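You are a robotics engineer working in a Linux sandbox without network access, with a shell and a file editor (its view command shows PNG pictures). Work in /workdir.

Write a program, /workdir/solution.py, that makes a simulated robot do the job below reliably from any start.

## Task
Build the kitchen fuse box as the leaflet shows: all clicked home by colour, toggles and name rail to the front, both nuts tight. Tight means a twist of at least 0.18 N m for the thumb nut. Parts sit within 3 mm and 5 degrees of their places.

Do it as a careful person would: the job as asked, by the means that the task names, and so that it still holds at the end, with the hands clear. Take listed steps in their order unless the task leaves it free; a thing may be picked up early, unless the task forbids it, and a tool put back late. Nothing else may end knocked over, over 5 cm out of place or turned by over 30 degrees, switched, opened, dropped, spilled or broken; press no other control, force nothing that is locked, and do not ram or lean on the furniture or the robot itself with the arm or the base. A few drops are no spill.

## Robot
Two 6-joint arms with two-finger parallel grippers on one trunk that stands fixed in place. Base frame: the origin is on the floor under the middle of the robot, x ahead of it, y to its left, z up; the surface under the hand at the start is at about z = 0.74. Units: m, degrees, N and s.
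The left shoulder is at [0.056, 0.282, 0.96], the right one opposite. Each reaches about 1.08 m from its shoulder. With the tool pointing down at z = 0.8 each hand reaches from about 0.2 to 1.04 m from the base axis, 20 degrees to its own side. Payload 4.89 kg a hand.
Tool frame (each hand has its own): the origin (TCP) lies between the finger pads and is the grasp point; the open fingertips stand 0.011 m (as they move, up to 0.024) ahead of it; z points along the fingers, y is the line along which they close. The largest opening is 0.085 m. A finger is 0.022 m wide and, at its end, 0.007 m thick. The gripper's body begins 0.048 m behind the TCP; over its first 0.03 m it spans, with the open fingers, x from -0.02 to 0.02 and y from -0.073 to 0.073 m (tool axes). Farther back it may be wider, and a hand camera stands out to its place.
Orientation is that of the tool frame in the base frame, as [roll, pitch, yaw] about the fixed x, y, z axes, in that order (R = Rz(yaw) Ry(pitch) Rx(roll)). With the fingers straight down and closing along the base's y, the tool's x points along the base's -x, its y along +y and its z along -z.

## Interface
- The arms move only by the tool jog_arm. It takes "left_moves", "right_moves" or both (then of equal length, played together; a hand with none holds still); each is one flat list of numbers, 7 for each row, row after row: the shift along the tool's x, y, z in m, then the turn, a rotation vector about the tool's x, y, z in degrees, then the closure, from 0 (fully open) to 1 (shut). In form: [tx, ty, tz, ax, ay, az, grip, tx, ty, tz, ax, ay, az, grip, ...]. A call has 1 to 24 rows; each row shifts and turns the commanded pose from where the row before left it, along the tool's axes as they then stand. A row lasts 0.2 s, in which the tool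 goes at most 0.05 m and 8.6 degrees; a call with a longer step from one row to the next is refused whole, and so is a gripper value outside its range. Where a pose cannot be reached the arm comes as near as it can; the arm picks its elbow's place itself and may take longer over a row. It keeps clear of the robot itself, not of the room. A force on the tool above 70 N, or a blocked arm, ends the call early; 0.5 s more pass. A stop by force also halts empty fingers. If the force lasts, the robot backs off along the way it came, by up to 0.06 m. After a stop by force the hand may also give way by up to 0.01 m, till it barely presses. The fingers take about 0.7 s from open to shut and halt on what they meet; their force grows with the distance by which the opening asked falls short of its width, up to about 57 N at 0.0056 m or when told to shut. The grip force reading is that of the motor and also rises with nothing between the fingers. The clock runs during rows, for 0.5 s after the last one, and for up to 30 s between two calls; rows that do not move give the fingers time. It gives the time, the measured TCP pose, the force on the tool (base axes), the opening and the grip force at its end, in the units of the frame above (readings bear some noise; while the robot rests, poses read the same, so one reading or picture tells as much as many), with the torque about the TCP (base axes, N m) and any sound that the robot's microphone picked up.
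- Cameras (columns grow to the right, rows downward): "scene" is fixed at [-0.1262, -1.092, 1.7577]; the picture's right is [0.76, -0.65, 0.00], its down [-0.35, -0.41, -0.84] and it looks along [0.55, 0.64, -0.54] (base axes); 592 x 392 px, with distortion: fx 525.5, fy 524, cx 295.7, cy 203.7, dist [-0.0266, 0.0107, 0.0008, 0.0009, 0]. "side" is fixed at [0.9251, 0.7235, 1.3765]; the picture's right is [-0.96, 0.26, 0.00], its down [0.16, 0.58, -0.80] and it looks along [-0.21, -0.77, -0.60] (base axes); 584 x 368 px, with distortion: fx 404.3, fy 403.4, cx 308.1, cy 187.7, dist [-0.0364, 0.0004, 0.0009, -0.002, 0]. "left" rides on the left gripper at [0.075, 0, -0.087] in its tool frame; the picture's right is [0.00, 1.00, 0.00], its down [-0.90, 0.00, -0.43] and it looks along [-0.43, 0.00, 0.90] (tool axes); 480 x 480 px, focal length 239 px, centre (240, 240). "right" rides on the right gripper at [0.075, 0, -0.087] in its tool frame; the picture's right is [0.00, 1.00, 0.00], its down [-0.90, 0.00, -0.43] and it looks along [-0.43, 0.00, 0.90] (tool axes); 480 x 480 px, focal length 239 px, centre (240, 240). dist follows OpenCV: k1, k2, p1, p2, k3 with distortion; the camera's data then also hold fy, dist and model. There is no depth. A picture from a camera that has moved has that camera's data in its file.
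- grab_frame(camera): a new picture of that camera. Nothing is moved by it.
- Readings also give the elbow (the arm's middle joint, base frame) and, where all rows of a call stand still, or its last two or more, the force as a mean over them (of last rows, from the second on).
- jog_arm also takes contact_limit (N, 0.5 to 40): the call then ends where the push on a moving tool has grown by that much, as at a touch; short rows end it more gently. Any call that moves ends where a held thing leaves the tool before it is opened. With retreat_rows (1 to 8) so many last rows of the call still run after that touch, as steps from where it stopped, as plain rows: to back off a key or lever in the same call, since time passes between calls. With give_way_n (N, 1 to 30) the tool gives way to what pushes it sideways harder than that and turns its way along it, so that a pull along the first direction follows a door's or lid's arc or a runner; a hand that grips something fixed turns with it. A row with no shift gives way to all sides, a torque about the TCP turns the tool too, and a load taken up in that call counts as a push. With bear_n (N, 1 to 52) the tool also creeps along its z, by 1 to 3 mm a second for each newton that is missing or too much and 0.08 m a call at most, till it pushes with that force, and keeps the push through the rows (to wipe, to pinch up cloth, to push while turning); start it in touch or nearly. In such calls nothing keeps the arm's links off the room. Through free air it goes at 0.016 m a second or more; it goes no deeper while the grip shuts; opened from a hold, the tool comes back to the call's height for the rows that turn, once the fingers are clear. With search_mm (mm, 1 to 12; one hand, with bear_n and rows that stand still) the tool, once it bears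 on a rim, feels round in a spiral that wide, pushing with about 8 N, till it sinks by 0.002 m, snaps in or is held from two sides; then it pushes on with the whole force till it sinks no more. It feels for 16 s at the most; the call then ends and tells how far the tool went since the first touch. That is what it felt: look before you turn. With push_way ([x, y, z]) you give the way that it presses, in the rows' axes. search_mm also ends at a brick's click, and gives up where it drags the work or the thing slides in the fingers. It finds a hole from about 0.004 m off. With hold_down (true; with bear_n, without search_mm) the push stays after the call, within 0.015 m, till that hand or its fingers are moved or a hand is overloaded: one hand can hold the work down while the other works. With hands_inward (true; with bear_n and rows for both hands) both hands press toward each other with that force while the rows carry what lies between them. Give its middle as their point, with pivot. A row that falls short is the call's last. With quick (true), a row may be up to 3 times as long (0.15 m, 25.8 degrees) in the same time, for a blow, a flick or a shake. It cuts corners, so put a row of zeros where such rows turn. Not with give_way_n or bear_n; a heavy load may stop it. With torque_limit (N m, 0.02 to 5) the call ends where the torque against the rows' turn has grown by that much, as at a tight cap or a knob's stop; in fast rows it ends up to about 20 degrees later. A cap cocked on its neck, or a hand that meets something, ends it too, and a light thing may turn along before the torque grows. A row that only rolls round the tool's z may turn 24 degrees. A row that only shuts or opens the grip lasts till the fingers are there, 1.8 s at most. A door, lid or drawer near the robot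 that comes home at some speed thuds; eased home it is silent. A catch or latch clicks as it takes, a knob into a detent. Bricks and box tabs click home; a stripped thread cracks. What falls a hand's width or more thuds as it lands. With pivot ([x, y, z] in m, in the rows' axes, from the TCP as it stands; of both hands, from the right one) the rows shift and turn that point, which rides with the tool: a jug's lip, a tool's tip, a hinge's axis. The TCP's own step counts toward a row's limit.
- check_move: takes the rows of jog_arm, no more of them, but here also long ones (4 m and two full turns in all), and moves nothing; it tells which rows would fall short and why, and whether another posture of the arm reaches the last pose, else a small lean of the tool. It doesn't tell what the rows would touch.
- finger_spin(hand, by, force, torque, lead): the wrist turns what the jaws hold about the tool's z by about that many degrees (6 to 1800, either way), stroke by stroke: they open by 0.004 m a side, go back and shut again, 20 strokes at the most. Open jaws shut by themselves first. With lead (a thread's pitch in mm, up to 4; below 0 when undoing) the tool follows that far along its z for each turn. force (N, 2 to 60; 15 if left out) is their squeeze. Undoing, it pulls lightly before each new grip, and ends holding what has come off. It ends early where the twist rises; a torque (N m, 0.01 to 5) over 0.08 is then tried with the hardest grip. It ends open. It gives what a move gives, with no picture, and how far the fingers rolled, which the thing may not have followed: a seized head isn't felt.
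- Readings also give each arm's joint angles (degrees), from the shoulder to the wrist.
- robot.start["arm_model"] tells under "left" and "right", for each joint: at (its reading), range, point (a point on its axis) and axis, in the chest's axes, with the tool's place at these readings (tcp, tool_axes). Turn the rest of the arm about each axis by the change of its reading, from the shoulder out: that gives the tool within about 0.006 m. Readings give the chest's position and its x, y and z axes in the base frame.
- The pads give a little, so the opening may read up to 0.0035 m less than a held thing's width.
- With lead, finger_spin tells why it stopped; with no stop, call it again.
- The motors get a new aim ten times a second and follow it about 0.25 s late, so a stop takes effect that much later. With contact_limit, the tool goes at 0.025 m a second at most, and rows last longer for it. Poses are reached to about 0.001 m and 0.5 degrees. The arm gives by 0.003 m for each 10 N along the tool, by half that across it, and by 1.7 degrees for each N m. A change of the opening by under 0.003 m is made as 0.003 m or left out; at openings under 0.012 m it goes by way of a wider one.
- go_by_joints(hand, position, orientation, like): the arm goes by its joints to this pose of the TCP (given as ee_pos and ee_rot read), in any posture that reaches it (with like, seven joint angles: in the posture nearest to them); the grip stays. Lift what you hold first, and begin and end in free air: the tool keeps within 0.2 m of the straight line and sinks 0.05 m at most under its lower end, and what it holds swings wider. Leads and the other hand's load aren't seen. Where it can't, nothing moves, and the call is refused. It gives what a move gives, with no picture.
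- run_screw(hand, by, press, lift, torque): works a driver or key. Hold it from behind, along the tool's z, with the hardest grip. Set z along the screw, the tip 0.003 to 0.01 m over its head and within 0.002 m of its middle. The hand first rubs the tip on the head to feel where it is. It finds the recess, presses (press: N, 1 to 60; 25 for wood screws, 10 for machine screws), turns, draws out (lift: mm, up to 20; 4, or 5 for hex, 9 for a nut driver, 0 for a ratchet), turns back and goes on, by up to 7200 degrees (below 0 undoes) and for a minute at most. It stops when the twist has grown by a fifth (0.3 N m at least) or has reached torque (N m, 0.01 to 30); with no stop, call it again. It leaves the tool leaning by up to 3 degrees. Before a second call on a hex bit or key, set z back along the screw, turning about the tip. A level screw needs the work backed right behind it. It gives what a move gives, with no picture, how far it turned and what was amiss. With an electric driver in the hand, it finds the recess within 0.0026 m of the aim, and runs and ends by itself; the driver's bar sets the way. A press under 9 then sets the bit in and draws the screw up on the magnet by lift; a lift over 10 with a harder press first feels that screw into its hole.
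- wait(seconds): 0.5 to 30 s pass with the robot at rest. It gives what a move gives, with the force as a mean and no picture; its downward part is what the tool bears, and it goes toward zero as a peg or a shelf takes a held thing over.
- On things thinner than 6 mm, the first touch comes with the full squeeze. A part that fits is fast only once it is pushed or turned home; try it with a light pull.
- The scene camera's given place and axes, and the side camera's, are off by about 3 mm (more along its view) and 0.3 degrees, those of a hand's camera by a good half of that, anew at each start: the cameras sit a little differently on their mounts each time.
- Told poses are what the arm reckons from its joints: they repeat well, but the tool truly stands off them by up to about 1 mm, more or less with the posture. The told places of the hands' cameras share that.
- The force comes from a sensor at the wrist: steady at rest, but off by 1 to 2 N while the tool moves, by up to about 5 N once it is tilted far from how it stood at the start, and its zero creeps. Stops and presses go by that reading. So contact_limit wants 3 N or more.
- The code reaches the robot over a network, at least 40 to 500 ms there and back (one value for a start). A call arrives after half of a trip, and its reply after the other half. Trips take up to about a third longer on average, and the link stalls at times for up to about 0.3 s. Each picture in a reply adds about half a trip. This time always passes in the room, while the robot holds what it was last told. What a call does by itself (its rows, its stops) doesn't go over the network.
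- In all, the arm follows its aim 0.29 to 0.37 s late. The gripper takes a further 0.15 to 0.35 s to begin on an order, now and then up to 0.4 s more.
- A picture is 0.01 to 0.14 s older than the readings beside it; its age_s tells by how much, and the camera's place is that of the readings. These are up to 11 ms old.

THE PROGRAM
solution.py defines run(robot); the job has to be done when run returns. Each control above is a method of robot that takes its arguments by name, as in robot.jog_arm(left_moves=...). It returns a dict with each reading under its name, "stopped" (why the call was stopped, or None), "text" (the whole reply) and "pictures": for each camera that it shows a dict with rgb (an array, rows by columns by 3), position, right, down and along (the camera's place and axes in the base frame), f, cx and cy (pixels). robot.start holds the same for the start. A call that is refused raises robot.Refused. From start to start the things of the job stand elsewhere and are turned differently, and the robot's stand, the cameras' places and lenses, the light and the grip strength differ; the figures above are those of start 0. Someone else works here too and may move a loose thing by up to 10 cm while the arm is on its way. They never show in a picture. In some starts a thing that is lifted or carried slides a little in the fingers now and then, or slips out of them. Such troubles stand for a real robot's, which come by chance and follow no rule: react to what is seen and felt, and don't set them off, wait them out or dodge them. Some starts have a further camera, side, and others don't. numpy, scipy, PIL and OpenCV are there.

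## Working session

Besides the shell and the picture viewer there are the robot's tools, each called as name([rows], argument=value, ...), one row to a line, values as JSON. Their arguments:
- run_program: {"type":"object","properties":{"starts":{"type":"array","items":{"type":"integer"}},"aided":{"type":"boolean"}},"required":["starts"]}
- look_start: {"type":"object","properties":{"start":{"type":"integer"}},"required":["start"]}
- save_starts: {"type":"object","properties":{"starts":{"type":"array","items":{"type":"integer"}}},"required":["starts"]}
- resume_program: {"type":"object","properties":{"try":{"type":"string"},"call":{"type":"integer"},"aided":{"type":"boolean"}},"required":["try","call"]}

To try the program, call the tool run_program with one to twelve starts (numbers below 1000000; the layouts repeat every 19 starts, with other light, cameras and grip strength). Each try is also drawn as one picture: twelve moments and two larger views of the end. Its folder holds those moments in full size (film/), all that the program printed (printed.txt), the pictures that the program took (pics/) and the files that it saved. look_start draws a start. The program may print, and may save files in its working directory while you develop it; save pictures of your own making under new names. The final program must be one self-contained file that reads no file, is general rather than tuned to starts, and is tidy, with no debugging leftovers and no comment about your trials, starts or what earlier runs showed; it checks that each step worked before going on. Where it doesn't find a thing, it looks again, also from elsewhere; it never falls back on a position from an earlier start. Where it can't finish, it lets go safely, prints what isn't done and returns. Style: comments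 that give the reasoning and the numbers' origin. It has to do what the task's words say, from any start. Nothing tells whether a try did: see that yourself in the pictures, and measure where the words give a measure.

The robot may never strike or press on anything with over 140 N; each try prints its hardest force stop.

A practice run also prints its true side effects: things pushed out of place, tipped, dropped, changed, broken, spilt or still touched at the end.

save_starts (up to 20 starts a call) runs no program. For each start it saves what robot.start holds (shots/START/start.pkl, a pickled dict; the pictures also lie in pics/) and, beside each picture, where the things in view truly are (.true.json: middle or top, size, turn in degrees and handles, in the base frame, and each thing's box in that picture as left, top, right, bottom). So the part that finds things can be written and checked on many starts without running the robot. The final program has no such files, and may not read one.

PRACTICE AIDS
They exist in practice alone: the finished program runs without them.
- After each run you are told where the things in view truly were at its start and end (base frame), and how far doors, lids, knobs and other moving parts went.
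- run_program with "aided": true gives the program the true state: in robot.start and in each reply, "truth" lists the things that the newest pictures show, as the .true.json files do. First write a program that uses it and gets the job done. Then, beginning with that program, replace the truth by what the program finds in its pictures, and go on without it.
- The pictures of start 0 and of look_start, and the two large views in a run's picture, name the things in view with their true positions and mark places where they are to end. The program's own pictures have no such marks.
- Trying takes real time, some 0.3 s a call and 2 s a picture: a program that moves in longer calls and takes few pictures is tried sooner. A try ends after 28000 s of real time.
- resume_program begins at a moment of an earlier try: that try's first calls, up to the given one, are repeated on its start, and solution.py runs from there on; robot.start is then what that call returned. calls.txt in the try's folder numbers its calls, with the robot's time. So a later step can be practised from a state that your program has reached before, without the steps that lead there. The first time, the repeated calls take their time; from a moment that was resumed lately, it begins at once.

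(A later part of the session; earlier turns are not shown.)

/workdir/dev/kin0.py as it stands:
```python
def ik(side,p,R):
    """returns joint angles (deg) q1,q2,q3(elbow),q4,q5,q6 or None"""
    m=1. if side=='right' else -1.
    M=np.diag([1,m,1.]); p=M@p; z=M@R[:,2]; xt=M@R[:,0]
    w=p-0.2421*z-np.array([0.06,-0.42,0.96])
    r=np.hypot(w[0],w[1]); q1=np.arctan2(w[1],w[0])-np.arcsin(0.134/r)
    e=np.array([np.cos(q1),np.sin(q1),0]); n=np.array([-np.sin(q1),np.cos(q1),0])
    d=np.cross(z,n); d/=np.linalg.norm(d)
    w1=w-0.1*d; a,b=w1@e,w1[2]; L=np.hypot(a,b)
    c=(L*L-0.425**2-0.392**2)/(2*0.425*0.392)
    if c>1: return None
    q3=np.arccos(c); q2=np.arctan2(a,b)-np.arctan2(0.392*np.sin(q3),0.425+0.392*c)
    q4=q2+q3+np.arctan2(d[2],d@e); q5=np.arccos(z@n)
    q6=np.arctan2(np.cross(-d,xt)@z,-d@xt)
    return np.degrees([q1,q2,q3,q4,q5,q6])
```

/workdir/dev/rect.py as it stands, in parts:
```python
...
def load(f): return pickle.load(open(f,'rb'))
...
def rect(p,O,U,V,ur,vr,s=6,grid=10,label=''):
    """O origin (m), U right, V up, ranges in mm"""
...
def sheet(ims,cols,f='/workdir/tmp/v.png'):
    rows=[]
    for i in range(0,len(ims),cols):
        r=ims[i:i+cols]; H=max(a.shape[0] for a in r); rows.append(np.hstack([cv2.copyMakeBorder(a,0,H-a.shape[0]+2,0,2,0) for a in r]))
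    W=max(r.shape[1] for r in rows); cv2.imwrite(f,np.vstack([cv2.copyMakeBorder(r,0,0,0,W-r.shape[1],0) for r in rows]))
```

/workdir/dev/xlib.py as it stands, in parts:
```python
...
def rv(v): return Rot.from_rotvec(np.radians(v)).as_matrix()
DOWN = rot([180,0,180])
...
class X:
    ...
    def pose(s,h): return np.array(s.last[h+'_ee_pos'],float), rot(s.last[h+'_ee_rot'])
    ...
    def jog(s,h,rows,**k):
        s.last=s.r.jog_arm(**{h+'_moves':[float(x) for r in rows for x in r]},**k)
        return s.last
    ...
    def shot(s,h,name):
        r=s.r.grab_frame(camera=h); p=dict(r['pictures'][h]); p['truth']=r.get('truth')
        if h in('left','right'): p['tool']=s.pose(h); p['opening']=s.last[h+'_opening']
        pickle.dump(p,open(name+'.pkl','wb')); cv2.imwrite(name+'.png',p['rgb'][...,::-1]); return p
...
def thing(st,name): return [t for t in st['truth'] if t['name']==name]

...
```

View /workdir/tmp/v.png

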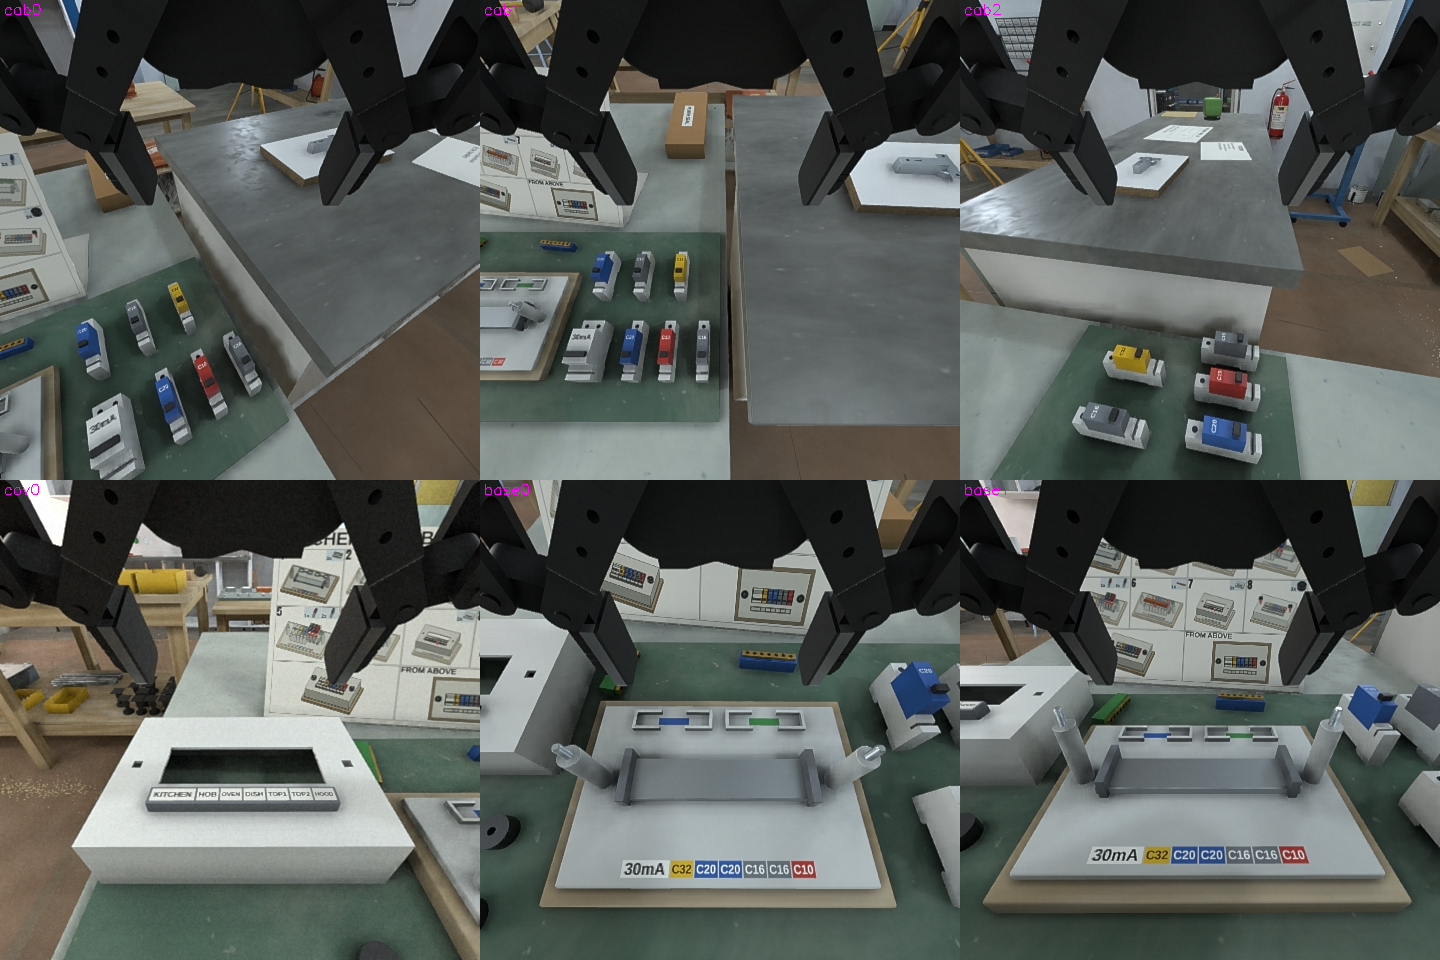

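```bash
cd /workdir/dev; cat >> rect.py <<'E'
def ray(p,u,v):
    "u,v in the picture turned by 180 degrees"
    u,v=480-u,480-v
    d=p['right']*(u-240)/p['f']+p['down']*(v-240)/p['f']+p['along']; return p['position']*1000,d/np.linalg.norm(d)
def tri(*obs):
    A=0;b=0
    for f,u,v in obs:
        o,d=ray(load(f),u,v); M=np.eye(3)-np.outer(d,d); A=A+M; b=b+M@o
    return np.linalg.solve(A,b)
def onz(f,u,v,z):
    o,d=ray(load(f),u,v); return o+d*(z-o[2])/d[2]
E
cat > m.py <<'E'
from rect import *
np.set_printoptions(precision=0,suppress=True)
D='/workdir/runs/004_start2/'
def bx(P): return np.array([-(P[1]+50),P[0]-655,P[2]-751])
print('cab corner',bx(tri((D+'cab0.pkl',334,369),(D+'cab1.pkl',751-480,425),(D+'cab2.pkl',1302-960,270))))
print('cab far corner',bx(tri((D+'cab0.pkl',160,137),(D+'cab1.pkl',734-480,96))))
print('cab low corner',bx(tri((D+'cab0.pkl',328,376),(D+'cab2.pkl',1297-960,287))))
D2='/workdir/runs/002_start0/'
def b0(P): return np.array([-(P[1]),P[0]-755,P[2]-751])
# leaflet corners start 0
print('leaf TR',b0(tri((D2+'leaf0.pkl',558/1.5,305/1.5),(D2+'leaf1.pkl',(1172-720)/1.5,305/1.5),('/workdir/runs/003_start0/leaf0.pkl',479/1.5,150/1.5))))
print('leaf BR',b0(tri((D2+'leaf0.pkl',574/1.5,644/1.5),(D2+'leaf1.pkl',(1179-720)/1.5,646/1.5),('/workdir/runs/003_start0/leaf0.pkl',449/1.5,458/1.5))))
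print('leaf BL',b0(tri((D2+'leaf0.pkl',89/1.5,642/1.5),('/workdir/runs/003_start0/leaf0.pkl',69/1.5,457/1.5))))
# finger tips: plane y=+-42.5 in tool frame
p=load(D+'base0.pkl'); t,R=p['tool']
im=np.stack([load(D+n+'.pkl')['rgb'] for n in ['base0','base1','base2','base4','hold0','rcd0','rcd2','rcd3','bar0','bar1','bar2','cab1']]).astype(np.float32)
im=np.percentile(im,70,axis=0); p['rgb']=(255*(im/255)**0.55).astype(np.uint8)
m=np.load('mount.npy')[0]; C=np.stack([p['right'],p['down'],p['along']],1); p['position']=p['position']+C@m[:3]/1000
C=C@cv2.Rodrigues(np.radians(m[3:]))[0]; p['right'],p['down'],p['along']=C.T
print(R.T@(np.array(load(D+'base0.pkl')['position'])-t)*1000, (R.T@np.stack([load(D+'base0.pkl')[k] for k in('right','down','along')],1)*1e4))
sheet([rect(p,t+R@[0,0.04255*s,0],R[:,0],-R[:,2],(-25,25),(-20,45),s=8,label='inner') for s in (1,-1)]+[rect(p,t+R@[0.011,0,0],R[:,1],-R[:,2],(25,90),(-20,75),s=6,label='near side')],3)
E
python3 m.py
```

```text
cab corner [ 427. -132.  159.]
cab far corner [429. 425. 181.]
cab low corner [ 431. -132.  126.]
leaf TR [186. 393. 256.]
leaf BR [186. 246.  -6.]
leaf BL [-232.  244.    3.]
[ 75.   1. -87.] [[   -9. -9023. -4312.]
 [10000.    -2.   -20.]
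 [   16. -4311.  9023.]]
```

View /workdir/tmp/v.png

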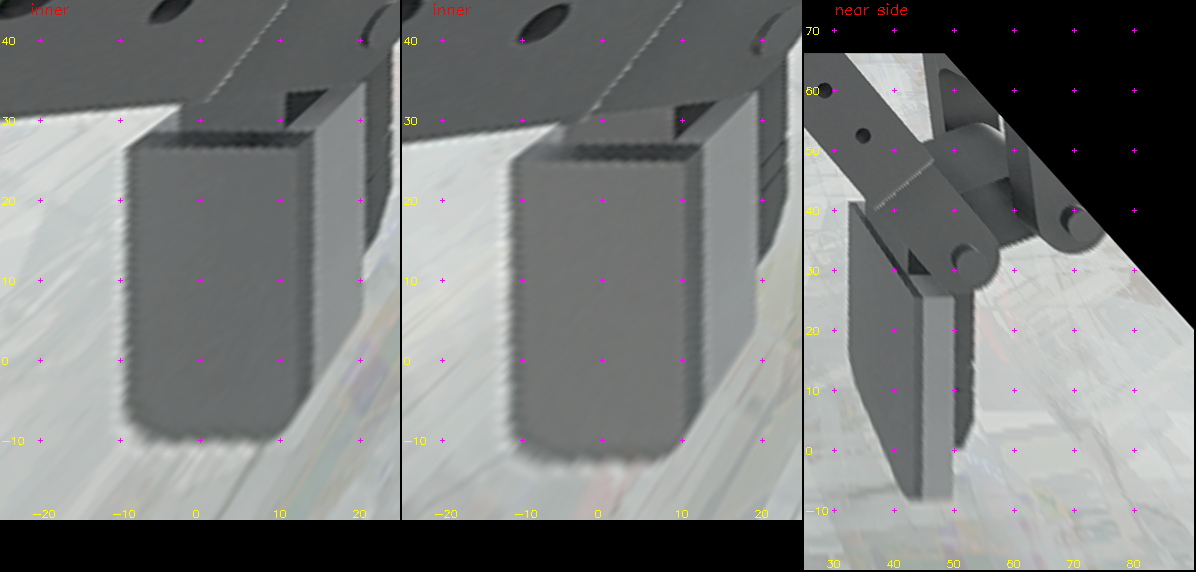

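```bash
cd /workdir
cd dev; cat >> xlib.py <<'E'
def tip(w): return (11+np.sqrt(57.5**2-(37-(85-w)/2)**2)-44)/1000
STD=('t:','left_ee','right_ee','left_con','right_con','left_mom','right_mom','left_op','right_op','left_gr','right_gr','left_jo','right_jo','left_el','right_el','chest','left joints','right joints')
def extra(r): return ' | '.join(l for l in r['text'].split('\n') if not l.startswith(STD))
def show(x,h,tag,ref):
    r=x.last; d=(np.array(r[h+'_ee_pos'])-ref)*1000
    print(f"  {tag} t={r['t']} d=({d[0]:.1f},{d[1]:.1f},{d[2]:.1f}) rot={r[h+'_ee_rot']} F={r[h+'_contact_force']} M={r[h+'_moment']} w={r[h+'_opening']} g={r[h+'_grip_force']}",r['stopped'] or '',extra(r))
def goto(x,h,p,R=None,**k):
    p=np.array(p,float); R=x.cmd[h][1] if R is None else R; step=k.pop('step',0.045)
    rows=x.rows(h,p,R,step)
    for i in range(0,len(rows),24):
        x.jog(h,rows[i:i+24],**k)
        if x.last['stopped']: break
    x.cmd[h]=x.pose(h) if x.last['stopped'] else (p,R)
    if extra(x.last): print('   !',x.last['stopped'],extra(x.last))
E
cat > e4.py <<'E'
def run(robot):
    x=X(robot); b=np.array(thing(robot.start,'fuse box base')[0]['centre']); b[2]=0.7506
    P=lambda u,v,z: b+np.array([v,-u,z])/1000
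    def truth(h,name,tag):
        p=x.shot(h,tag)
        for t in p['truth']:
            if t['name']==name: c=(np.array(t['centre'])-b)*1000; print('   truth',name,(-c[1]).round(1),c[0].round(1),c[2].round(1),t['yaw'],t['tilt'],t['foot_top_z'])
    def place(h,name,src,dst,w,R,pre,hi,tag,stepz=1.5,fmax=42):
        print('==',tag)
        x.grip[h]=1-(w+20)/85; T=np.array([0,0,tip(w)])
        s=P(*src)+T; d=P(*dst)+T
        goto(x,h,[s[0],s[1],b[2]+0.15],R); goto(x,h,s,R); show(x,h,'at',s)
        x.grip[h]=1.; x.jog(h,[[0]*6+[1]]); show(x,h,'shut',s)
        goto(x,h,[s[0],s[1],d[2]+hi/1000]); show(x,h,'lifted',s)
        goto(x,h,d+[0,0,hi/1000]); goto(x,h,d+[0,0,pre/1000]); show(x,h,'above',d); truth(h,name,tag+'_a')
        goto(x,h,d+[0,0,-0.002],step=0.001,contact_limit=4); show(x,h,'touch',d)
        for i in range(16):
            goto(x,h,x.cmd[h][0]-[0,0,stepz/1000]); show(x,h,f'cmd{(x.cmd[h][0][2]-d[2])*1000:.1f}',d)
            if x.last[h+'_contact_force'][2]>fmax or 'click' in x.last['text'] or abs(x.last[h+'_contact_force'][2])>fmax: break
        goto(x,h,[x.cmd[h][0][0],x.cmd[h][0][1],x.pose(h)[0][2]+0.0025]); show(x,h,'pull',d)
        x.grip[h]=1-(w+10)/85; x.jog(h,[[0]*6+[x.grip[h]]]); show(x,h,'open',d)
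        goto(x,h,[d[0],d[1],b[2]+0.15]); truth(h,name,tag+'_b')
    goto(x,'left',[0.5,0.5,1.05],DOWN)
    RL=rv([0,0,-90])@DOWN   # camera on the left
    nb=thing(robot.start,'neutral bar')[0]; c=(np.array(nb['centre'])-b)*1000
    if nb['tilt']==0:
        x.grip['right']=0.6; goto(x,'right',P(-c[1],c[0],150),rv([0,0,nb['yaw']])@DOWN)
        goto(x,'right',P(-c[1],c[0],8)+[0,0,tip(14)]); x.grip['right']=1; x.jog('right',[[0]*6+[1]]); goto(x,'right',P(-c[1],c[0],30)); 
        goto(x,'right',P(-c[1],c[0],40),RL); goto(x,'right',P(-c[1],c[0],8.3)+[0,0,tip(14)]); x.grip['right']=0.6; x.jog('right',[[0]*6+[0.6]]); goto(x,'right',P(-c[1],c[0],100))
        place('right','neutral bar',(-c[1],c[0],8),(-45,59,25.4+8),14,RL,12,60,'nbar')
    place('right','earth leakage switch',(200,-50,46),(-54,0,25.4+46),45,RL,28,85,'rcd')
    for k,(n,u,v) in enumerate([('hob',330,80),('appliance',270,-50),('appliance',190,80),('socket',260,80),('socket',375,-50),('light',322,-50)]):
        place('right',n+' breaker',(u+4,v,46),(-27+18*k+4,0,25.4+46),45,RL,48,85,f'brk{k}',stepz=1.5 if k<2 else 3)
    goto(x,'right',[0.55,-0.45,1.05],DOWN)
    RR=rv([0,0,90])@DOWN
    place('left','comb busbar',(-315,-79-9.5,13+12.5),(0,-51.5,25.4+36+12.5),7,RL,14,60,'bus')
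    place('left','fuse box cover',(-277,90-40,61.5),(0,-40,25.4+61.5),12,RL,30,90,'cover',stepz=3,fmax=20)
    h='left'; s=P(-190,-100,6)+[0,0,tip(27)]; d=P(-100,0,85.4+6)+[0,0,tip(27)]
    x.grip[h]=0.4; goto(x,h,s+[0,0,0.12],DOWN); goto(x,h,s); x.grip[h]=1; x.jog(h,[[0]*6+[1]]); show(x,h,'shut',s)
    goto(x,h,s+[0,0,0.12]); goto(x,h,d+[0,0,0.035]); goto(x,h,d+[0,0,0.018]); truth(h,'thumb nut','nut_a')
    goto(x,h,d,step=0.001,contact_limit=4); show(x,h,'touch',d)
    x.jog(h,[[0]*6+[1]]*2,bear_n=8,search_mm=3); show(x,h,'search',d); truth(h,'thumb nut','nut_b')
    for i in range(2):
        x.last=robot.finger_spin(hand=h,by=720,force=20,torque=0.25,lead=1.0); show(x,h,'spin',d); truth(h,'thumb nut',f'nut_c{i}')
E
cat xlib.py kin0.py e4.py > ../solution.py
```

```text
(no output)
```

run_program(starts=[2,3], aided=true)

```text
start 2: the program ran to its end; ended at 532 s after 266 calls; force stops 0; side effects: none; picture: runs/005_start2/film.png
truly, at the start (base frame, m): fuse box cover middle [0.745, 0.227, 0.787], turned -90.0 degrees; earth leakage switch middle [0.605, -0.25, 0.787], turned -90.0 degrees; hob breaker middle [0.735, -0.38, 0.787], turned -90.0 degrees; appliance breaker middle [0.605, -0.32, 0.787], turned -90.0 degrees; appliance breaker middle [0.735, -0.24, 0.787], turned -90.0 degrees; socket breaker middle [0.605, -0.425, 0.787], turned -90.0 degrees; socket breaker middle [0.735, -0.31, 0.787], turned -90.0 degrees; light breaker middle [0.605, -0.372, 0.787], turned -90.0 degrees; neutral bar middle [0.81, -0.11, 0.762], turned -96.0 degrees; earth bar middle [0.798, 0.071, 0.758], turned -13.0 degrees; comb busbar middle [0.576, 0.265, 0.774], turned -90.0 degrees; thumb nut middle [0.555, 0.14, 0.758], turned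 -90.0 degrees; thumb nut middle [0.615, 0.14, 0.758], turned -90.0 degrees; fuse box base middle [0.655, -0.05, 0.8], turned -90.0 degrees; wiring board middle [0.685, -0.05, 0.756], turned -90.0 degrees
truly, at the end (base frame, m): fuse box cover middle [0.657, -0.05, 0.814], turned -90.0 degrees; earth leakage switch middle [0.656, 0.005, 0.814], turned -90.0 degrees; hob breaker middle [0.656, -0.022, 0.814], turned -90.0 degrees; appliance breaker middle [0.656, -0.04, 0.814], turned -90.0 degrees; appliance breaker middle [0.656, -0.058, 0.814], turned -90.0 degrees; socket breaker middle [0.656, -0.094, 0.814], turned -90.0 degrees; socket breaker middle [0.656, -0.076, 0.814], turned -90.0 degrees; light breaker middle [0.656, -0.112, 0.814], turned -90.0 degrees; neutral bar middle [0.715, -0.004, 0.788], turned -90.0 degrees; earth bar middle [0.798, 0.071, 0.758], turned -13.0 degrees; comb busbar middle [0.615, -0.049, 0.824], turned -90.0 degrees; thumb nut middle [0.656, 0.051, 0.847], turned -89.0 degrees; thumb nut middle [0.615, 0.14, 0.758], turned -90.0 degrees; fuse box base middle [0.656, -0.049, 0.8], turned -90.0 degrees; wiring board middle [0.685, -0.05, 0.756], turned -90.0 degrees; fuse box leaflet middle [0.992, -0.031, 0.873], turned -97.0 degrees
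.1, -0.74] | right_mean force: [0.14, -0.06, -0.1]
   truth fuse box cover -0.0 2.0 63.4 -90.0 0 [0.777, 0.85]
  shut t=410.3 d=(0.1,-0.2,0.4) rot=[180.0, 0.1, -179.9] F=[0.1, 0.1, 0.6] M=[-0.01, 0.04, -0.01] w=0.0268 g=47.7  left_mean force: [0.08, 0.17, 0.64] | right_mean force: [0.11, -0.3, 0.06]
   truth thumb nut -101.0 2.0 110.4 -90.0 0 [0.854, 0.868]
   truth thumb nut -190.0 -40.0 7.4 -90.0 0 [0.751, 0.765]
   ! stopped in row 12 (left hand): the force on the tool changed by as much as was asked; the commanded pose now lies on the row's line, as far along as the tool got stopped in row 12 (left hand): the force on the tool changed by as much as was asked; the commanded pose now lies on the row's line, as far along as the tool got
  touch t=418.2 d=(0.3,0.1,7.8) rot=[180.0, 0.1, -179.9] F=[-0.8, 0.0, 0.7] M=[0.0, 0.04, -0.01] w=0.0268 g=47.5 stopped in row 12 (left hand): the force on the tool changed by as much as was asked; the commanded pose now lies on the row's line, as far along as the tool got stopped in row 12 (left hand): the force on the tool changed by as much as was asked; the commanded pose now lies on the row's line, as far along as the tool got
  search t=422.9 d=(0.1,0.1,7.8) rot=[-179.9, 0.7, -179.9] F=[0.5, -0.9, 0.9] M=[0.03, 0.0, -0.01] w=0.0268 g=47.8 stopped in row 2 (left hand): it sank and bears again, or is held from two sides; the commanded pose is now the measured one left_mean force: [-1.88, 0.48, 7.87] | right_mean force: [0.03, -0.18, 0.31] | the left tool went since the first touch: [-0.0002, 0.0, 0.0] | stopped in row 2 (left hand): it sank and bears again, or is held from two sides; the commanded pose is now the measured one
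   truth thumb nut -101.0 1.0 100.4 -90.0 0 [0.844, 0.858]
   truth thumb nut -190.0 -40.0 7.4 -90.0 0 [0.751, 0.765]
  spin t=477.5 d=(1.0,0.1,7.2) rot=[-179.6, 1.3, -179.8] F=[0.0, -0.2, 0.1] M=[0.03, 0.01, -0.03] w=0.0408 g=0.0  left_mean force: [-0.05, -0.06, 0.49] | right_mean force: [0.16, -0.17, 0.45] | fingers rolled: 720.0 | strokes: 6
   truth thumb nut -101.0 1.0 98.4 -90.0 0 [0.842, 0.856]
   truth thumb nut -190.0 -40.0 7.4 -90.0 0 [0.751, 0.765]
  spin t=532.0 d=(0.7,0.2,5.1) rot=[-179.6, 1.9, -179.5] F=[0.0, -0.2, 0.1] M=[0.03, 0.01, -0.03] w=0.0408 g=0.1  left_mean force: [0.15, -0.2, -0.01] | right_mean force: [0.28, -0.2, 0.42] | fingers rolled: 720.0 | strokes: 6
   truth thumb nut -101.0 1.0 96.4 -89.0 0 [0.84, 0.854]
   truth thumb nut -190.0 -40.0 7.4 -90.0 0 [0.751, 0.765]

start 3: the program ran to its end; ended at 536 s after 237 calls; force stops 1, the hardest at 70 N; side effects: none; picture: runs/005_start3/film.png
truly, at the start (base frame, m): fuse box cover middle [0.845, 0.227, 0.787], turned -90.0 degrees; earth leakage switch middle [0.705, -0.25, 0.787], turned -90.0 degrees; hob breaker middle [0.835, -0.38, 0.787], turned -90.0 degrees; appliance breaker middle [0.705, -0.32, 0.787], turned -90.0 degrees; appliance breaker middle [0.835, -0.24, 0.787], turned -90.0 degrees; socket breaker middle [0.705, -0.425, 0.787], turned -90.0 degrees; socket breaker middle [0.835, -0.31, 0.787], turned -90.0 degrees; light breaker middle [0.705, -0.372, 0.787], turned -90.0 degrees; neutral bar middle [0.945, -0.126, 0.758], turned 97.0 degrees; earth bar middle [0.906, 0.055, 0.758], turned 92.0 degrees; comb busbar middle [0.676, 0.265, 0.774], turned -90.0 degrees; thumb nut middle [0.655, 0.14, 0.758], turned -90.0 degrees; thumb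 nut middle [0.731, 0.136, 0.758], turned -122.0 degrees; fuse box base middle [0.755, -0.05, 0.8], turned -90.0 degrees; wiring board middle [0.785, -0.05, 0.756], turned -90.0 degrees
truly, at the end (base frame, m): fuse box cover middle [0.754, -0.05, 0.814], turned -90.0 degrees; earth leakage switch middle [0.755, 0.004, 0.814], turned -90.0 degrees; hob breaker middle [0.755, -0.023, 0.814], turned -90.0 degrees; appliance breaker middle [0.755, -0.041, 0.814], turned -90.0 degrees; appliance breaker middle [0.755, -0.059, 0.814], turned -90.0 degrees; socket breaker middle [0.755, -0.095, 0.814], turned -90.0 degrees; socket breaker middle [0.755, -0.077, 0.814], turned -90.0 degrees; light breaker middle [0.755, -0.113, 0.814], turned -90.0 degrees; neutral bar middle [0.946, -0.126, 0.758], turned 97.0 degrees; earth bar middle [0.906, 0.055, 0.758], turned 92.0 degrees; comb busbar middle [0.714, -0.05, 0.824], turned -90.0 degrees; thumb nut middle [0.755, 0.05, 0.847], turned -89.0 degrees; thumb nut middle [0.731, 0.136, 0.758], turned -122.0 degrees; fuse box base middle [0.755, -0.05, 0.8], turned -90.0 degrees; wiring board middle [0.785, -0.05, 0.756], turned -90.0 degrees; fuse box leaflet middle [1.095, -0.031, 0.873], turned -90.0 degrees
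t 70 N
   ! None stops so far: 1, the hardest at 70 N
   ! None stops so far: 1, the hardest at 70 N
   truth thumb nut -100.0 0.0 110.4 -90.0 0 [0.854, 0.868]
   truth thumb nut -186.0 -24.0 7.4 -122.0 0 [0.751, 0.765]
   ! stopped in row 12 (left hand): the force on the tool changed by as much as was asked; the commanded pose now lies on the row's line, as far along as the tool got stops so far: 1, the hardest at 70 N | stopped in row 12 (left hand): the force on the tool changed by as much as was asked; the commanded pose now lies on the row's line, as far along as the tool got
  touch t=419.8 d=(0.8,0.7,7.6) rot=[-179.8, 0.0, -179.9] F=[0.0, 0.2, 0.9] M=[0.0, -0.02, 0.0] w=0.0268 g=52.7 stopped in row 12 (left hand): the force on the tool changed by as much as was asked; the commanded pose now lies on the row's line, as far along as the tool got stops so far: 1, the hardest at 70 N | stopped in row 12 (left hand): the force on the tool changed by as much as was asked; the commanded pose now lies on the row's line, as far along as the tool got
  search t=425.6 d=(0.6,0.7,7.6) rot=[-179.8, 0.7, -179.9] F=[1.4, 0.0, 0.4] M=[-0.11, -0.02, 0.02] w=0.0268 g=52.9 stopped in row 2 (left hand): it sank and bears again, or is held from two sides; the commanded pose is now the measured one left_mean force: [-0.98, 1.94, 8.18] | right_mean force: [0.18, 0.23, -0.03] | the left tool went since the first touch: [-0.0003, 0.0, 0.0] | stops so far: 1, the hardest at 70 N | stopped in row 2 (left hand): it sank and bears again, or is held from two sides; the commanded pose is now the measured one
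   truth thumb nut -100.0 0.0 100.4 -90.0 0 [0.844, 0.858]
   truth thumb nut -186.0 -24.0 7.4 -122.0 0 [0.751, 0.765]
  spin t=480.6 d=(0.3,0.8,4.9) rot=[-179.7, 0.5, 180.0] F=[-0.1, 0.4, 0.0] M=[-0.04, -0.02, 0.01] w=0.0408 g=0.1  left_mean force: [-0.05, 0.27, -0.17] | right_mean force: [0.32, 0.36, -0.01] | stops so far: 1, the hardest at 70 N | fingers rolled: 720.0 | strokes: 6
   truth thumb nut -100.0 0.0 98.4 -90.0 0 [0.842, 0.856]
   truth thumb nut -186.0 -24.0 7.4 -122.0 0 [0.751, 0.765]
  spin t=535.2 d=(-0.4,0.7,3.5) rot=[-179.2, 0.8, -179.9] F=[-0.1, 0.5, 0.4] M=[-0.09, -0.02, 0.0] w=0.0408 g=0.1  left_mean force: [0.08, 0.49, 0.13] | right_mean force: [0.21, 0.28, -0.06] | stops so far: 1, the hardest at 70 N | fingers rolled: 720.0 | strokes: 6
   truth thumb nut -100.0 0.0 96.4 -89.0 0 [0.84, 0.854]
   truth thumb nut -186.0 -24.0 7.4 -122.0 0 [0.751, 0.765]
```

```bash
cd /workdir; for s in 2 3; do ls -ltr --time-style=full-iso runs/005_start$s/*.pkl runs/005_start$s/solution.py | awk '{print substr($7,1,8)}' | sed -n '1p;$p' | tr '\n' ' '; done; echo
cat > dev/pp.sh <<'E'
sed -E 's/(left|right)_mean force: \[[^]]*\]( \| )?//g; s/stopped in row ([0-9]+) \((left|right) hand\): the force on the tool changed[^|]*/STOP\1 /g; s/stops so far[^|]*//; s/ rot=\[[^]]*\]//; s/ g=[0-9.]+//; s/t=[0-9.]+ //' $1 | grep -v '^   ! STOP\|^   ! None *$'
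E
sh dev/pp.sh runs/005_start2/printed.txt | awk '/== brk1/{skip=1} /== brk5/{skip=0} !skip' | grep -v " at \|lifted" | cut -c1-170 | head -105
```

```text
16:56:12 17:51:27 16:56:16 17:50:23 
== nbar
  shut d=(-0.2,1.3,-0.3) F=[0.1, 0.2, 0.6] M=[-0.03, -0.03, -0.01] w=0.014  
  above d=(-0.6,0.9,12.2) F=[0.0, -0.1, -0.3] M=[0.0, -0.02, 0.03] w=0.014  
   truth neutral bar -45.0 59.0 49.4 -90.0 0 [0.789, 0.811]
  touch d=(-0.3,0.9,1.6) F=[0.5, -0.1, 1.1] M=[0.03, 0.02, 0.01] w=0.014 STOP15 
  cmd0.1 d=(-0.3,0.9,1.6) F=[0.0, 0.3, 2.5] M=[-0.06, -0.03, 0.01] w=0.014  
  cmd-1.4 d=(-0.2,1.0,1.5) F=[-0.7, -0.4, 6.8] M=[0.0, -0.02, 0.01] w=0.014  
  cmd-2.9 d=(0.1,1.1,1.5) F=[-0.7, -0.4, 8.2] M=[-0.03, 0.05, 0.0] w=0.014  
  cmd-4.4 d=(0.0,1.3,1.5) F=[0.3, -0.3, 12.2] M=[-0.07, 0.06, 0.0] w=0.014  
  cmd-5.9 d=(0.0,1.4,1.4) F=[-0.3, -0.7, 13.9] M=[-0.05, 0.04, 0.02] w=0.014  
  cmd-7.4 d=(-0.3,1.6,1.2) F=[-0.8, -1.3, 18.0] M=[-0.08, 0.14, 0.01] w=0.014  
  cmd-8.9 d=(-0.2,1.7,1.2) F=[-1.5, -1.6, 19.6] M=[-0.1, 0.13, 0.01] w=0.014  
  cmd-10.4 d=(-0.2,1.7,1.1) F=[-2.5, -2.3, 23.7] M=[-0.11, 0.14, 0.01] w=0.014  
  cmd-11.9 d=(-0.1,1.7,1.0) F=[-3.1, -2.6, 25.5] M=[-0.13, 0.14, 0.02] w=0.014  
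   ! None heard: snap
  cmd-13.4 d=(-0.1,1.2,0.3) F=[-6.1, -3.6, 28.0] M=[-0.14, 0.26, 0.0] w=0.014  heard: snap
  cmd-14.9 d=(-0.1,1.2,0.3) F=[-6.9, -3.8, 30.4] M=[-0.14, 0.25, 0.0] w=0.014  
  cmd-16.4 d=(0.0,1.2,0.3) F=[-7.8, -4.4, 34.1] M=[-0.15, 0.3, 0.01] w=0.014  
  cmd-17.9 d=(0.0,1.2,0.2) F=[-5.6, -4.6, 35.6] M=[-0.09, 0.3, 0.01] w=0.014  
  cmd-19.4 d=(0.0,1.3,0.2) F=[-6.4, -4.7, 38.9] M=[-0.14, 0.36, 0.01] w=0.014  
  cmd-20.9 d=(0.1,1.3,0.2) F=[-7.1, -5.1, 41.1] M=[-0.15, 0.34, 0.02] w=0.014  
  cmd-22.4 d=(0.1,1.4,0.2) F=[-8.2, -5.5, 45.0] M=[-0.19, 0.35, 0.01] w=0.014  
  pull d=(0.1,1.3,0.3) F=[4.3, 1.0, -3.7] M=[0.06, -0.14, 0.03] w=0.014  
  open d=(0.1,1.3,0.2) F=[0.6, 0.1, -0.2] M=[-0.01, 0.06, 0.0] w=0.0236  
   truth neutral bar -45.0 59.0 37.4 -90.0 0 [0.777, 0.799]
== rcd
  shut d=(-0.1,-0.1,-1.0) F=[-0.9, 0.2, 0.3] M=[-0.01, -0.04, -0.01] w=0.0448  
  above d=(-0.3,-0.3,27.6) F=[0.3, -0.5, -2.1] M=[0.07, 0.03, 0.0] w=0.0448  
   truth earth leakage switch -54.0 0.0 90.4 -90.0 0 [0.805, 0.878]
  touch d=(-0.3,-0.2,1.1) F=[0.4, -0.3, -1.9] M=[0.07, 0.0, 0.01] w=0.0448 STOP5 
  cmd-0.4 d=(-0.3,-0.1,1.0) F=[0.3, -0.5, 1.4] M=[0.05, 0.08, 0.01] w=0.0448  
  cmd-1.9 d=(-0.2,-0.1,0.9) F=[-0.4, -0.4, 4.1] M=[-0.01, 0.03, 0.01] w=0.0448  
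  cmd-3.4 d=(-0.4,0.0,0.9) F=[1.0, -0.5, 8.1] M=[-0.01, 0.03, 0.0] w=0.0448  
  cmd-4.9 d=(-0.2,0.2,0.9) F=[-1.1, -0.9, 10.3] M=[-0.02, 0.07, 0.01] w=0.0448  
  cmd-6.4 d=(-0.2,0.3,0.8) F=[0.1, -1.1, 13.9] M=[-0.04, 0.09, -0.01] w=0.0448  
  cmd-7.9 d=(0.1,0.3,0.6) F=[-0.2, -1.5, 16.2] M=[-0.06, 0.11, 0.0] w=0.0448  
  cmd-9.4 d=(0.2,0.4,0.6) F=[-0.8, -2.1, 20.1] M=[-0.08, 0.15, 0.01] w=0.0448  
  cmd-10.9 d=(0.3,0.1,0.6) F=[-1.0, -1.0, 22.1] M=[0.02, 0.21, 0.01] w=0.0448  
  cmd-12.4 d=(0.4,0.4,0.5) F=[-2.3, -3.0, 26.8] M=[-0.1, 0.22, 0.0] w=0.0448  
  cmd-13.9 d=(0.5,0.4,0.5) F=[-2.8, -3.4, 28.5] M=[-0.1, 0.25, 0.01] w=0.0448  
  cmd-15.4 d=(0.6,0.3,0.4) F=[-4.1, -3.2, 32.3] M=[-0.17, 0.22, 0.0] w=0.0448  
   ! None heard: snap
  cmd-16.9 d=(0.2,-0.1,-0.7) F=[-5.7, -3.2, 33.7] M=[-0.12, 0.24, 0.02] w=0.0448  heard: snap
  cmd-18.4 d=(0.2,-0.1,-0.7) F=[-4.6, -4.7, 36.9] M=[-0.07, 0.37, 0.01] w=0.0448  
  cmd-19.9 d=(0.2,-0.1,-0.7) F=[-5.0, -5.1, 39.0] M=[-0.07, 0.39, 0.0] w=0.0448  
  cmd-21.4 d=(0.3,-0.1,-0.7) F=[-5.8, -5.5, 43.1] M=[-0.12, 0.45, 0.0] w=0.0448  
  pull d=(0.3,-0.1,-0.7) F=[4.1, 1.1, -3.7] M=[0.07, -0.1, 0.01] w=0.0448  
  open d=(0.3,-0.1,-0.6) F=[0.2, -0.2, -0.1] M=[0.0, 0.02, 0.0] w=0.0552  
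   truth earth leakage switch -54.0 1.0 63.4 -90.0 0 [0.777, 0.85]
== brk0
  shut d=(0.2,0.4,0.4) F=[-0.2, -0.3, 0.6] M=[0.03, 0.0, 0.0] w=0.0448  
  above d=(-0.3,0.7,48.1) F=[0.2, -0.2, -0.9] M=[0.0, 0.02, 0.02] w=0.0448  
   truth hob breaker -27.0 0.0 109.4 -90.0 0 [0.824, 0.897]
  touch d=(0.0,0.5,2.3) F=[0.3, 0.3, 0.8] M=[-0.04, 0.0, 0.0] w=0.0448 STOP24 
  cmd0.8 d=(0.0,0.5,2.2) F=[-0.1, -0.4, 2.9] M=[0.04, -0.01, 0.01] w=0.0448  
  cmd-0.7 d=(0.2,0.6,2.2) F=[-0.6, -0.6, 6.6] M=[0.01, 0.04, 0.01] w=0.0448  
  cmd-2.2 d=(0.0,0.7,2.2) F=[0.3, -0.4, 8.4] M=[0.0, -0.02, 0.01] w=0.0448  
  cmd-3.7 d=(0.2,0.9,2.1) F=[-0.3, -1.1, 12.7] M=[0.0, 0.05, 0.0] w=0.0448  
  cmd-5.2 d=(0.2,0.7,2.1) F=[-0.2, 0.1, 14.5] M=[0.1, 0.04, 0.02] w=0.0448  
  cmd-6.7 d=(0.3,0.9,2.1) F=[-0.8, -1.6, 16.9] M=[0.05, 0.04, 0.01] w=0.0448  
  cmd-8.2 d=(0.5,0.7,2.0) F=[-1.3, -0.6, 20.7] M=[0.04, 0.11, 0.01] w=0.0448  
  cmd-9.7 d=(0.7,1.1,2.3) F=[-2.2, -2.4, 23.5] M=[0.01, 0.14, 0.01] w=0.0448  
   ! None heard: snap
  cmd-11.2 d=(0.2,0.9,1.1) F=[-4.1, -1.9, 25.9] M=[0.01, 0.18, 0.02] w=0.0448  heard: snap
  cmd-12.7 d=(0.3,0.9,1.1) F=[-3.2, -3.6, 27.4] M=[0.04, 0.19, 0.04] w=0.0448  
  cmd-14.2 d=(0.3,0.9,1.1) F=[-4.1, -4.5, 31.4] M=[0.07, 0.26, 0.05] w=0.0448  
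  cmd-15.7 d=(0.3,0.9,1.1) F=[-4.6, -4.3, 33.5] M=[-0.02, 0.29, 0.07] w=0.0448  
  cmd-17.2 d=(0.4,1.0,1.1) F=[-5.2, -4.7, 37.8] M=[-0.04, 0.36, 0.05] w=0.0448  
  cmd-18.7 d=(0.4,1.0,1.1) F=[-6.0, -5.6, 39.6] M=[0.06, 0.34, 0.05] w=0.0448  
  cmd-20.2 d=(0.5,1.0,1.1) F=[-6.4, -6.1, 43.9] M=[0.01, 0.43, 0.05] w=0.0448  
  pull d=(0.4,1.0,1.1) F=[4.3, 0.6, -6.1] M=[0.22, -0.15, 0.05] w=0.0448  
  open d=(0.5,1.0,1.1) F=[0.2, -0.3, 0.0] M=[0.04, 0.01, 0.01] w=0.0548  
   truth hob breaker -28.0 1.0 63.4 -90.0 0 [0.777, 0.85]
== brk5
  shut d=(-0.5,-0.8,0.1) F=[0.0, 0.0, -0.2] M=[-0.01, -0.02, 0.02] w=0.0448  
  above d=(-0.8,-0.1,47.3) F=[0.0, -0.1, -1.1] M=[-0.01, -0.02, 0.01] w=0.0448  
   truth light breaker 62.0 0.0 109.4 -90.0 0 [0.824, 0.897]
  touch d=(0.2,-0.1,2.1) F=[0.1, 0.3, 0.2] M=[-0.03, -0.13, 0.0] w=0.0448 STOP24 
  cmd-0.9 d=(-0.1,-0.1,2.0) F=[0.4, -0.4, 5.5] M=[0.01, -0.14, 0.0] w=0.0448  
  cmd-3.9 d=(0.4,0.1,1.9) F=[-1.8, -0.7, 12.6] M=[-0.03, 0.0, 0.02] w=0.0448  
  cmd-6.9 d=(0.5,0.3,1.9) F=[-1.2, -0.9, 16.6] M=[-0.03, 0.0, 0.0] w=0.0448  
   ! None heard: snap
  cmd-9.9 d=(0.6,0.0,0.7) F=[-0.4, -2.8, 21.4] M=[0.03, 0.26, 0.0] w=0.0448  heard: snap
  cmd-12.9 d=(0.6,0.0,0.7) F=[-3.1, -2.3, 27.7] M=[-0.05, 0.28, 0.02] w=0.0448  
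  cmd-15.9 d=(0.7,0.0,0.7) F=[-4.2, -2.9, 34.5] M=[-0.07, 0.38, 0.02] w=0.0448  
  cmd-18.9 d=(0.6,0.0,0.6) F=[-3.6, -3.3, 40.0] M=[-0.04, 0.33, 0.01] w=0.0448  
  cmd-21.9 d=(0.6,0.0,0.5) F=[-5.3, -4.0, 46.3] M=[-0.06, 0.28, 0.0] w=0.0448  
  pull d=(0.6,0.0,0.5) F=[6.8, 1.0, -5.9] M=[0.1, -0.27, 0.0] w=0.0448  
  open d=(0.6,0.0,0.6) F=[-0.5, 0.4, -0.4] M=[-0.09, -0.07, 0.01] w=0.0548  
   truth light breaker 62.0 1.0 63.4 -90.0 0 [0.777, 0.85]
== bus
  shut d=(0.1,-0.7,1.3) F=[0.6, -0.1, 1.0] M=[0.04, 0.0, -0.01] w=0.0072  
  above d=(-0.7,-1.3,15.8) F=[0.1, -0.1, 0.0] M=[0.02, 0.04, 0.0] w=0.0072  
   truth comb busbar -0.0 -42.0 86.4 -90.0 3 [0.826, 0.848]
  touch d=(0.5,-1.2,7.0) F=[1.7, 0.1, -0.5] M=[-0.04, -0.06, -0.04] w=0.0072 STOP13 
  cmd5.5 d=(0.1,-1.4,7.4) F=[2.8, 0.7, 1.5] M=[-0.02, -0.13, -0.02] w=0.0072  
  cmd4.0 d=(0.3,-1.5,6.7) F=[3.1, 0.3, 2.7] M=[0.02, -0.17, -0.05] w=0.0072  
  cmd2.5 d=(0.5,-1.6,6.0) F=[3.9, 0.3, 3.4] M=[0.0, -0.1, -0.03] w=0.0072  
  cmd1.0 d=(1.1,-0.2,4.1) F=[5.1, 1.1, 3.9] M=[0.07, 0.0, -0.02] w=0.0068  
  cmd-0.5 d=(1.2,-0.4,3.6) F=[5.2, 2.4, 5.0] M=[0.11, 0.0, -0.03] w=0.0068  
  cmd-2.0 d=(1.3,-0.7,3.4) F=[4.4, 3.1, 7.4] M=[0.1, 0.0, 0.0] w=0.0068  
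  cmd-3.5 d=(1.2,-0.6,3.3) F=[4.0, 1.5, 11.0] M=[0.11, 0.0, 0.01] w=0.0068  
  cmd-5.0 d=(1.2,-0.8,3.2) F=[3.3, 3.5, 13.2] M=[0.14, -0.01, 0.04] w=0.0068  
   ! None heard: snap
  cmd-6.5 d=(1.7,-0.1,2.3) F=[3.8, 3.9, 16.4] M=[0.21, 0.0, 0.11] w=0.0068  heard: snap
```

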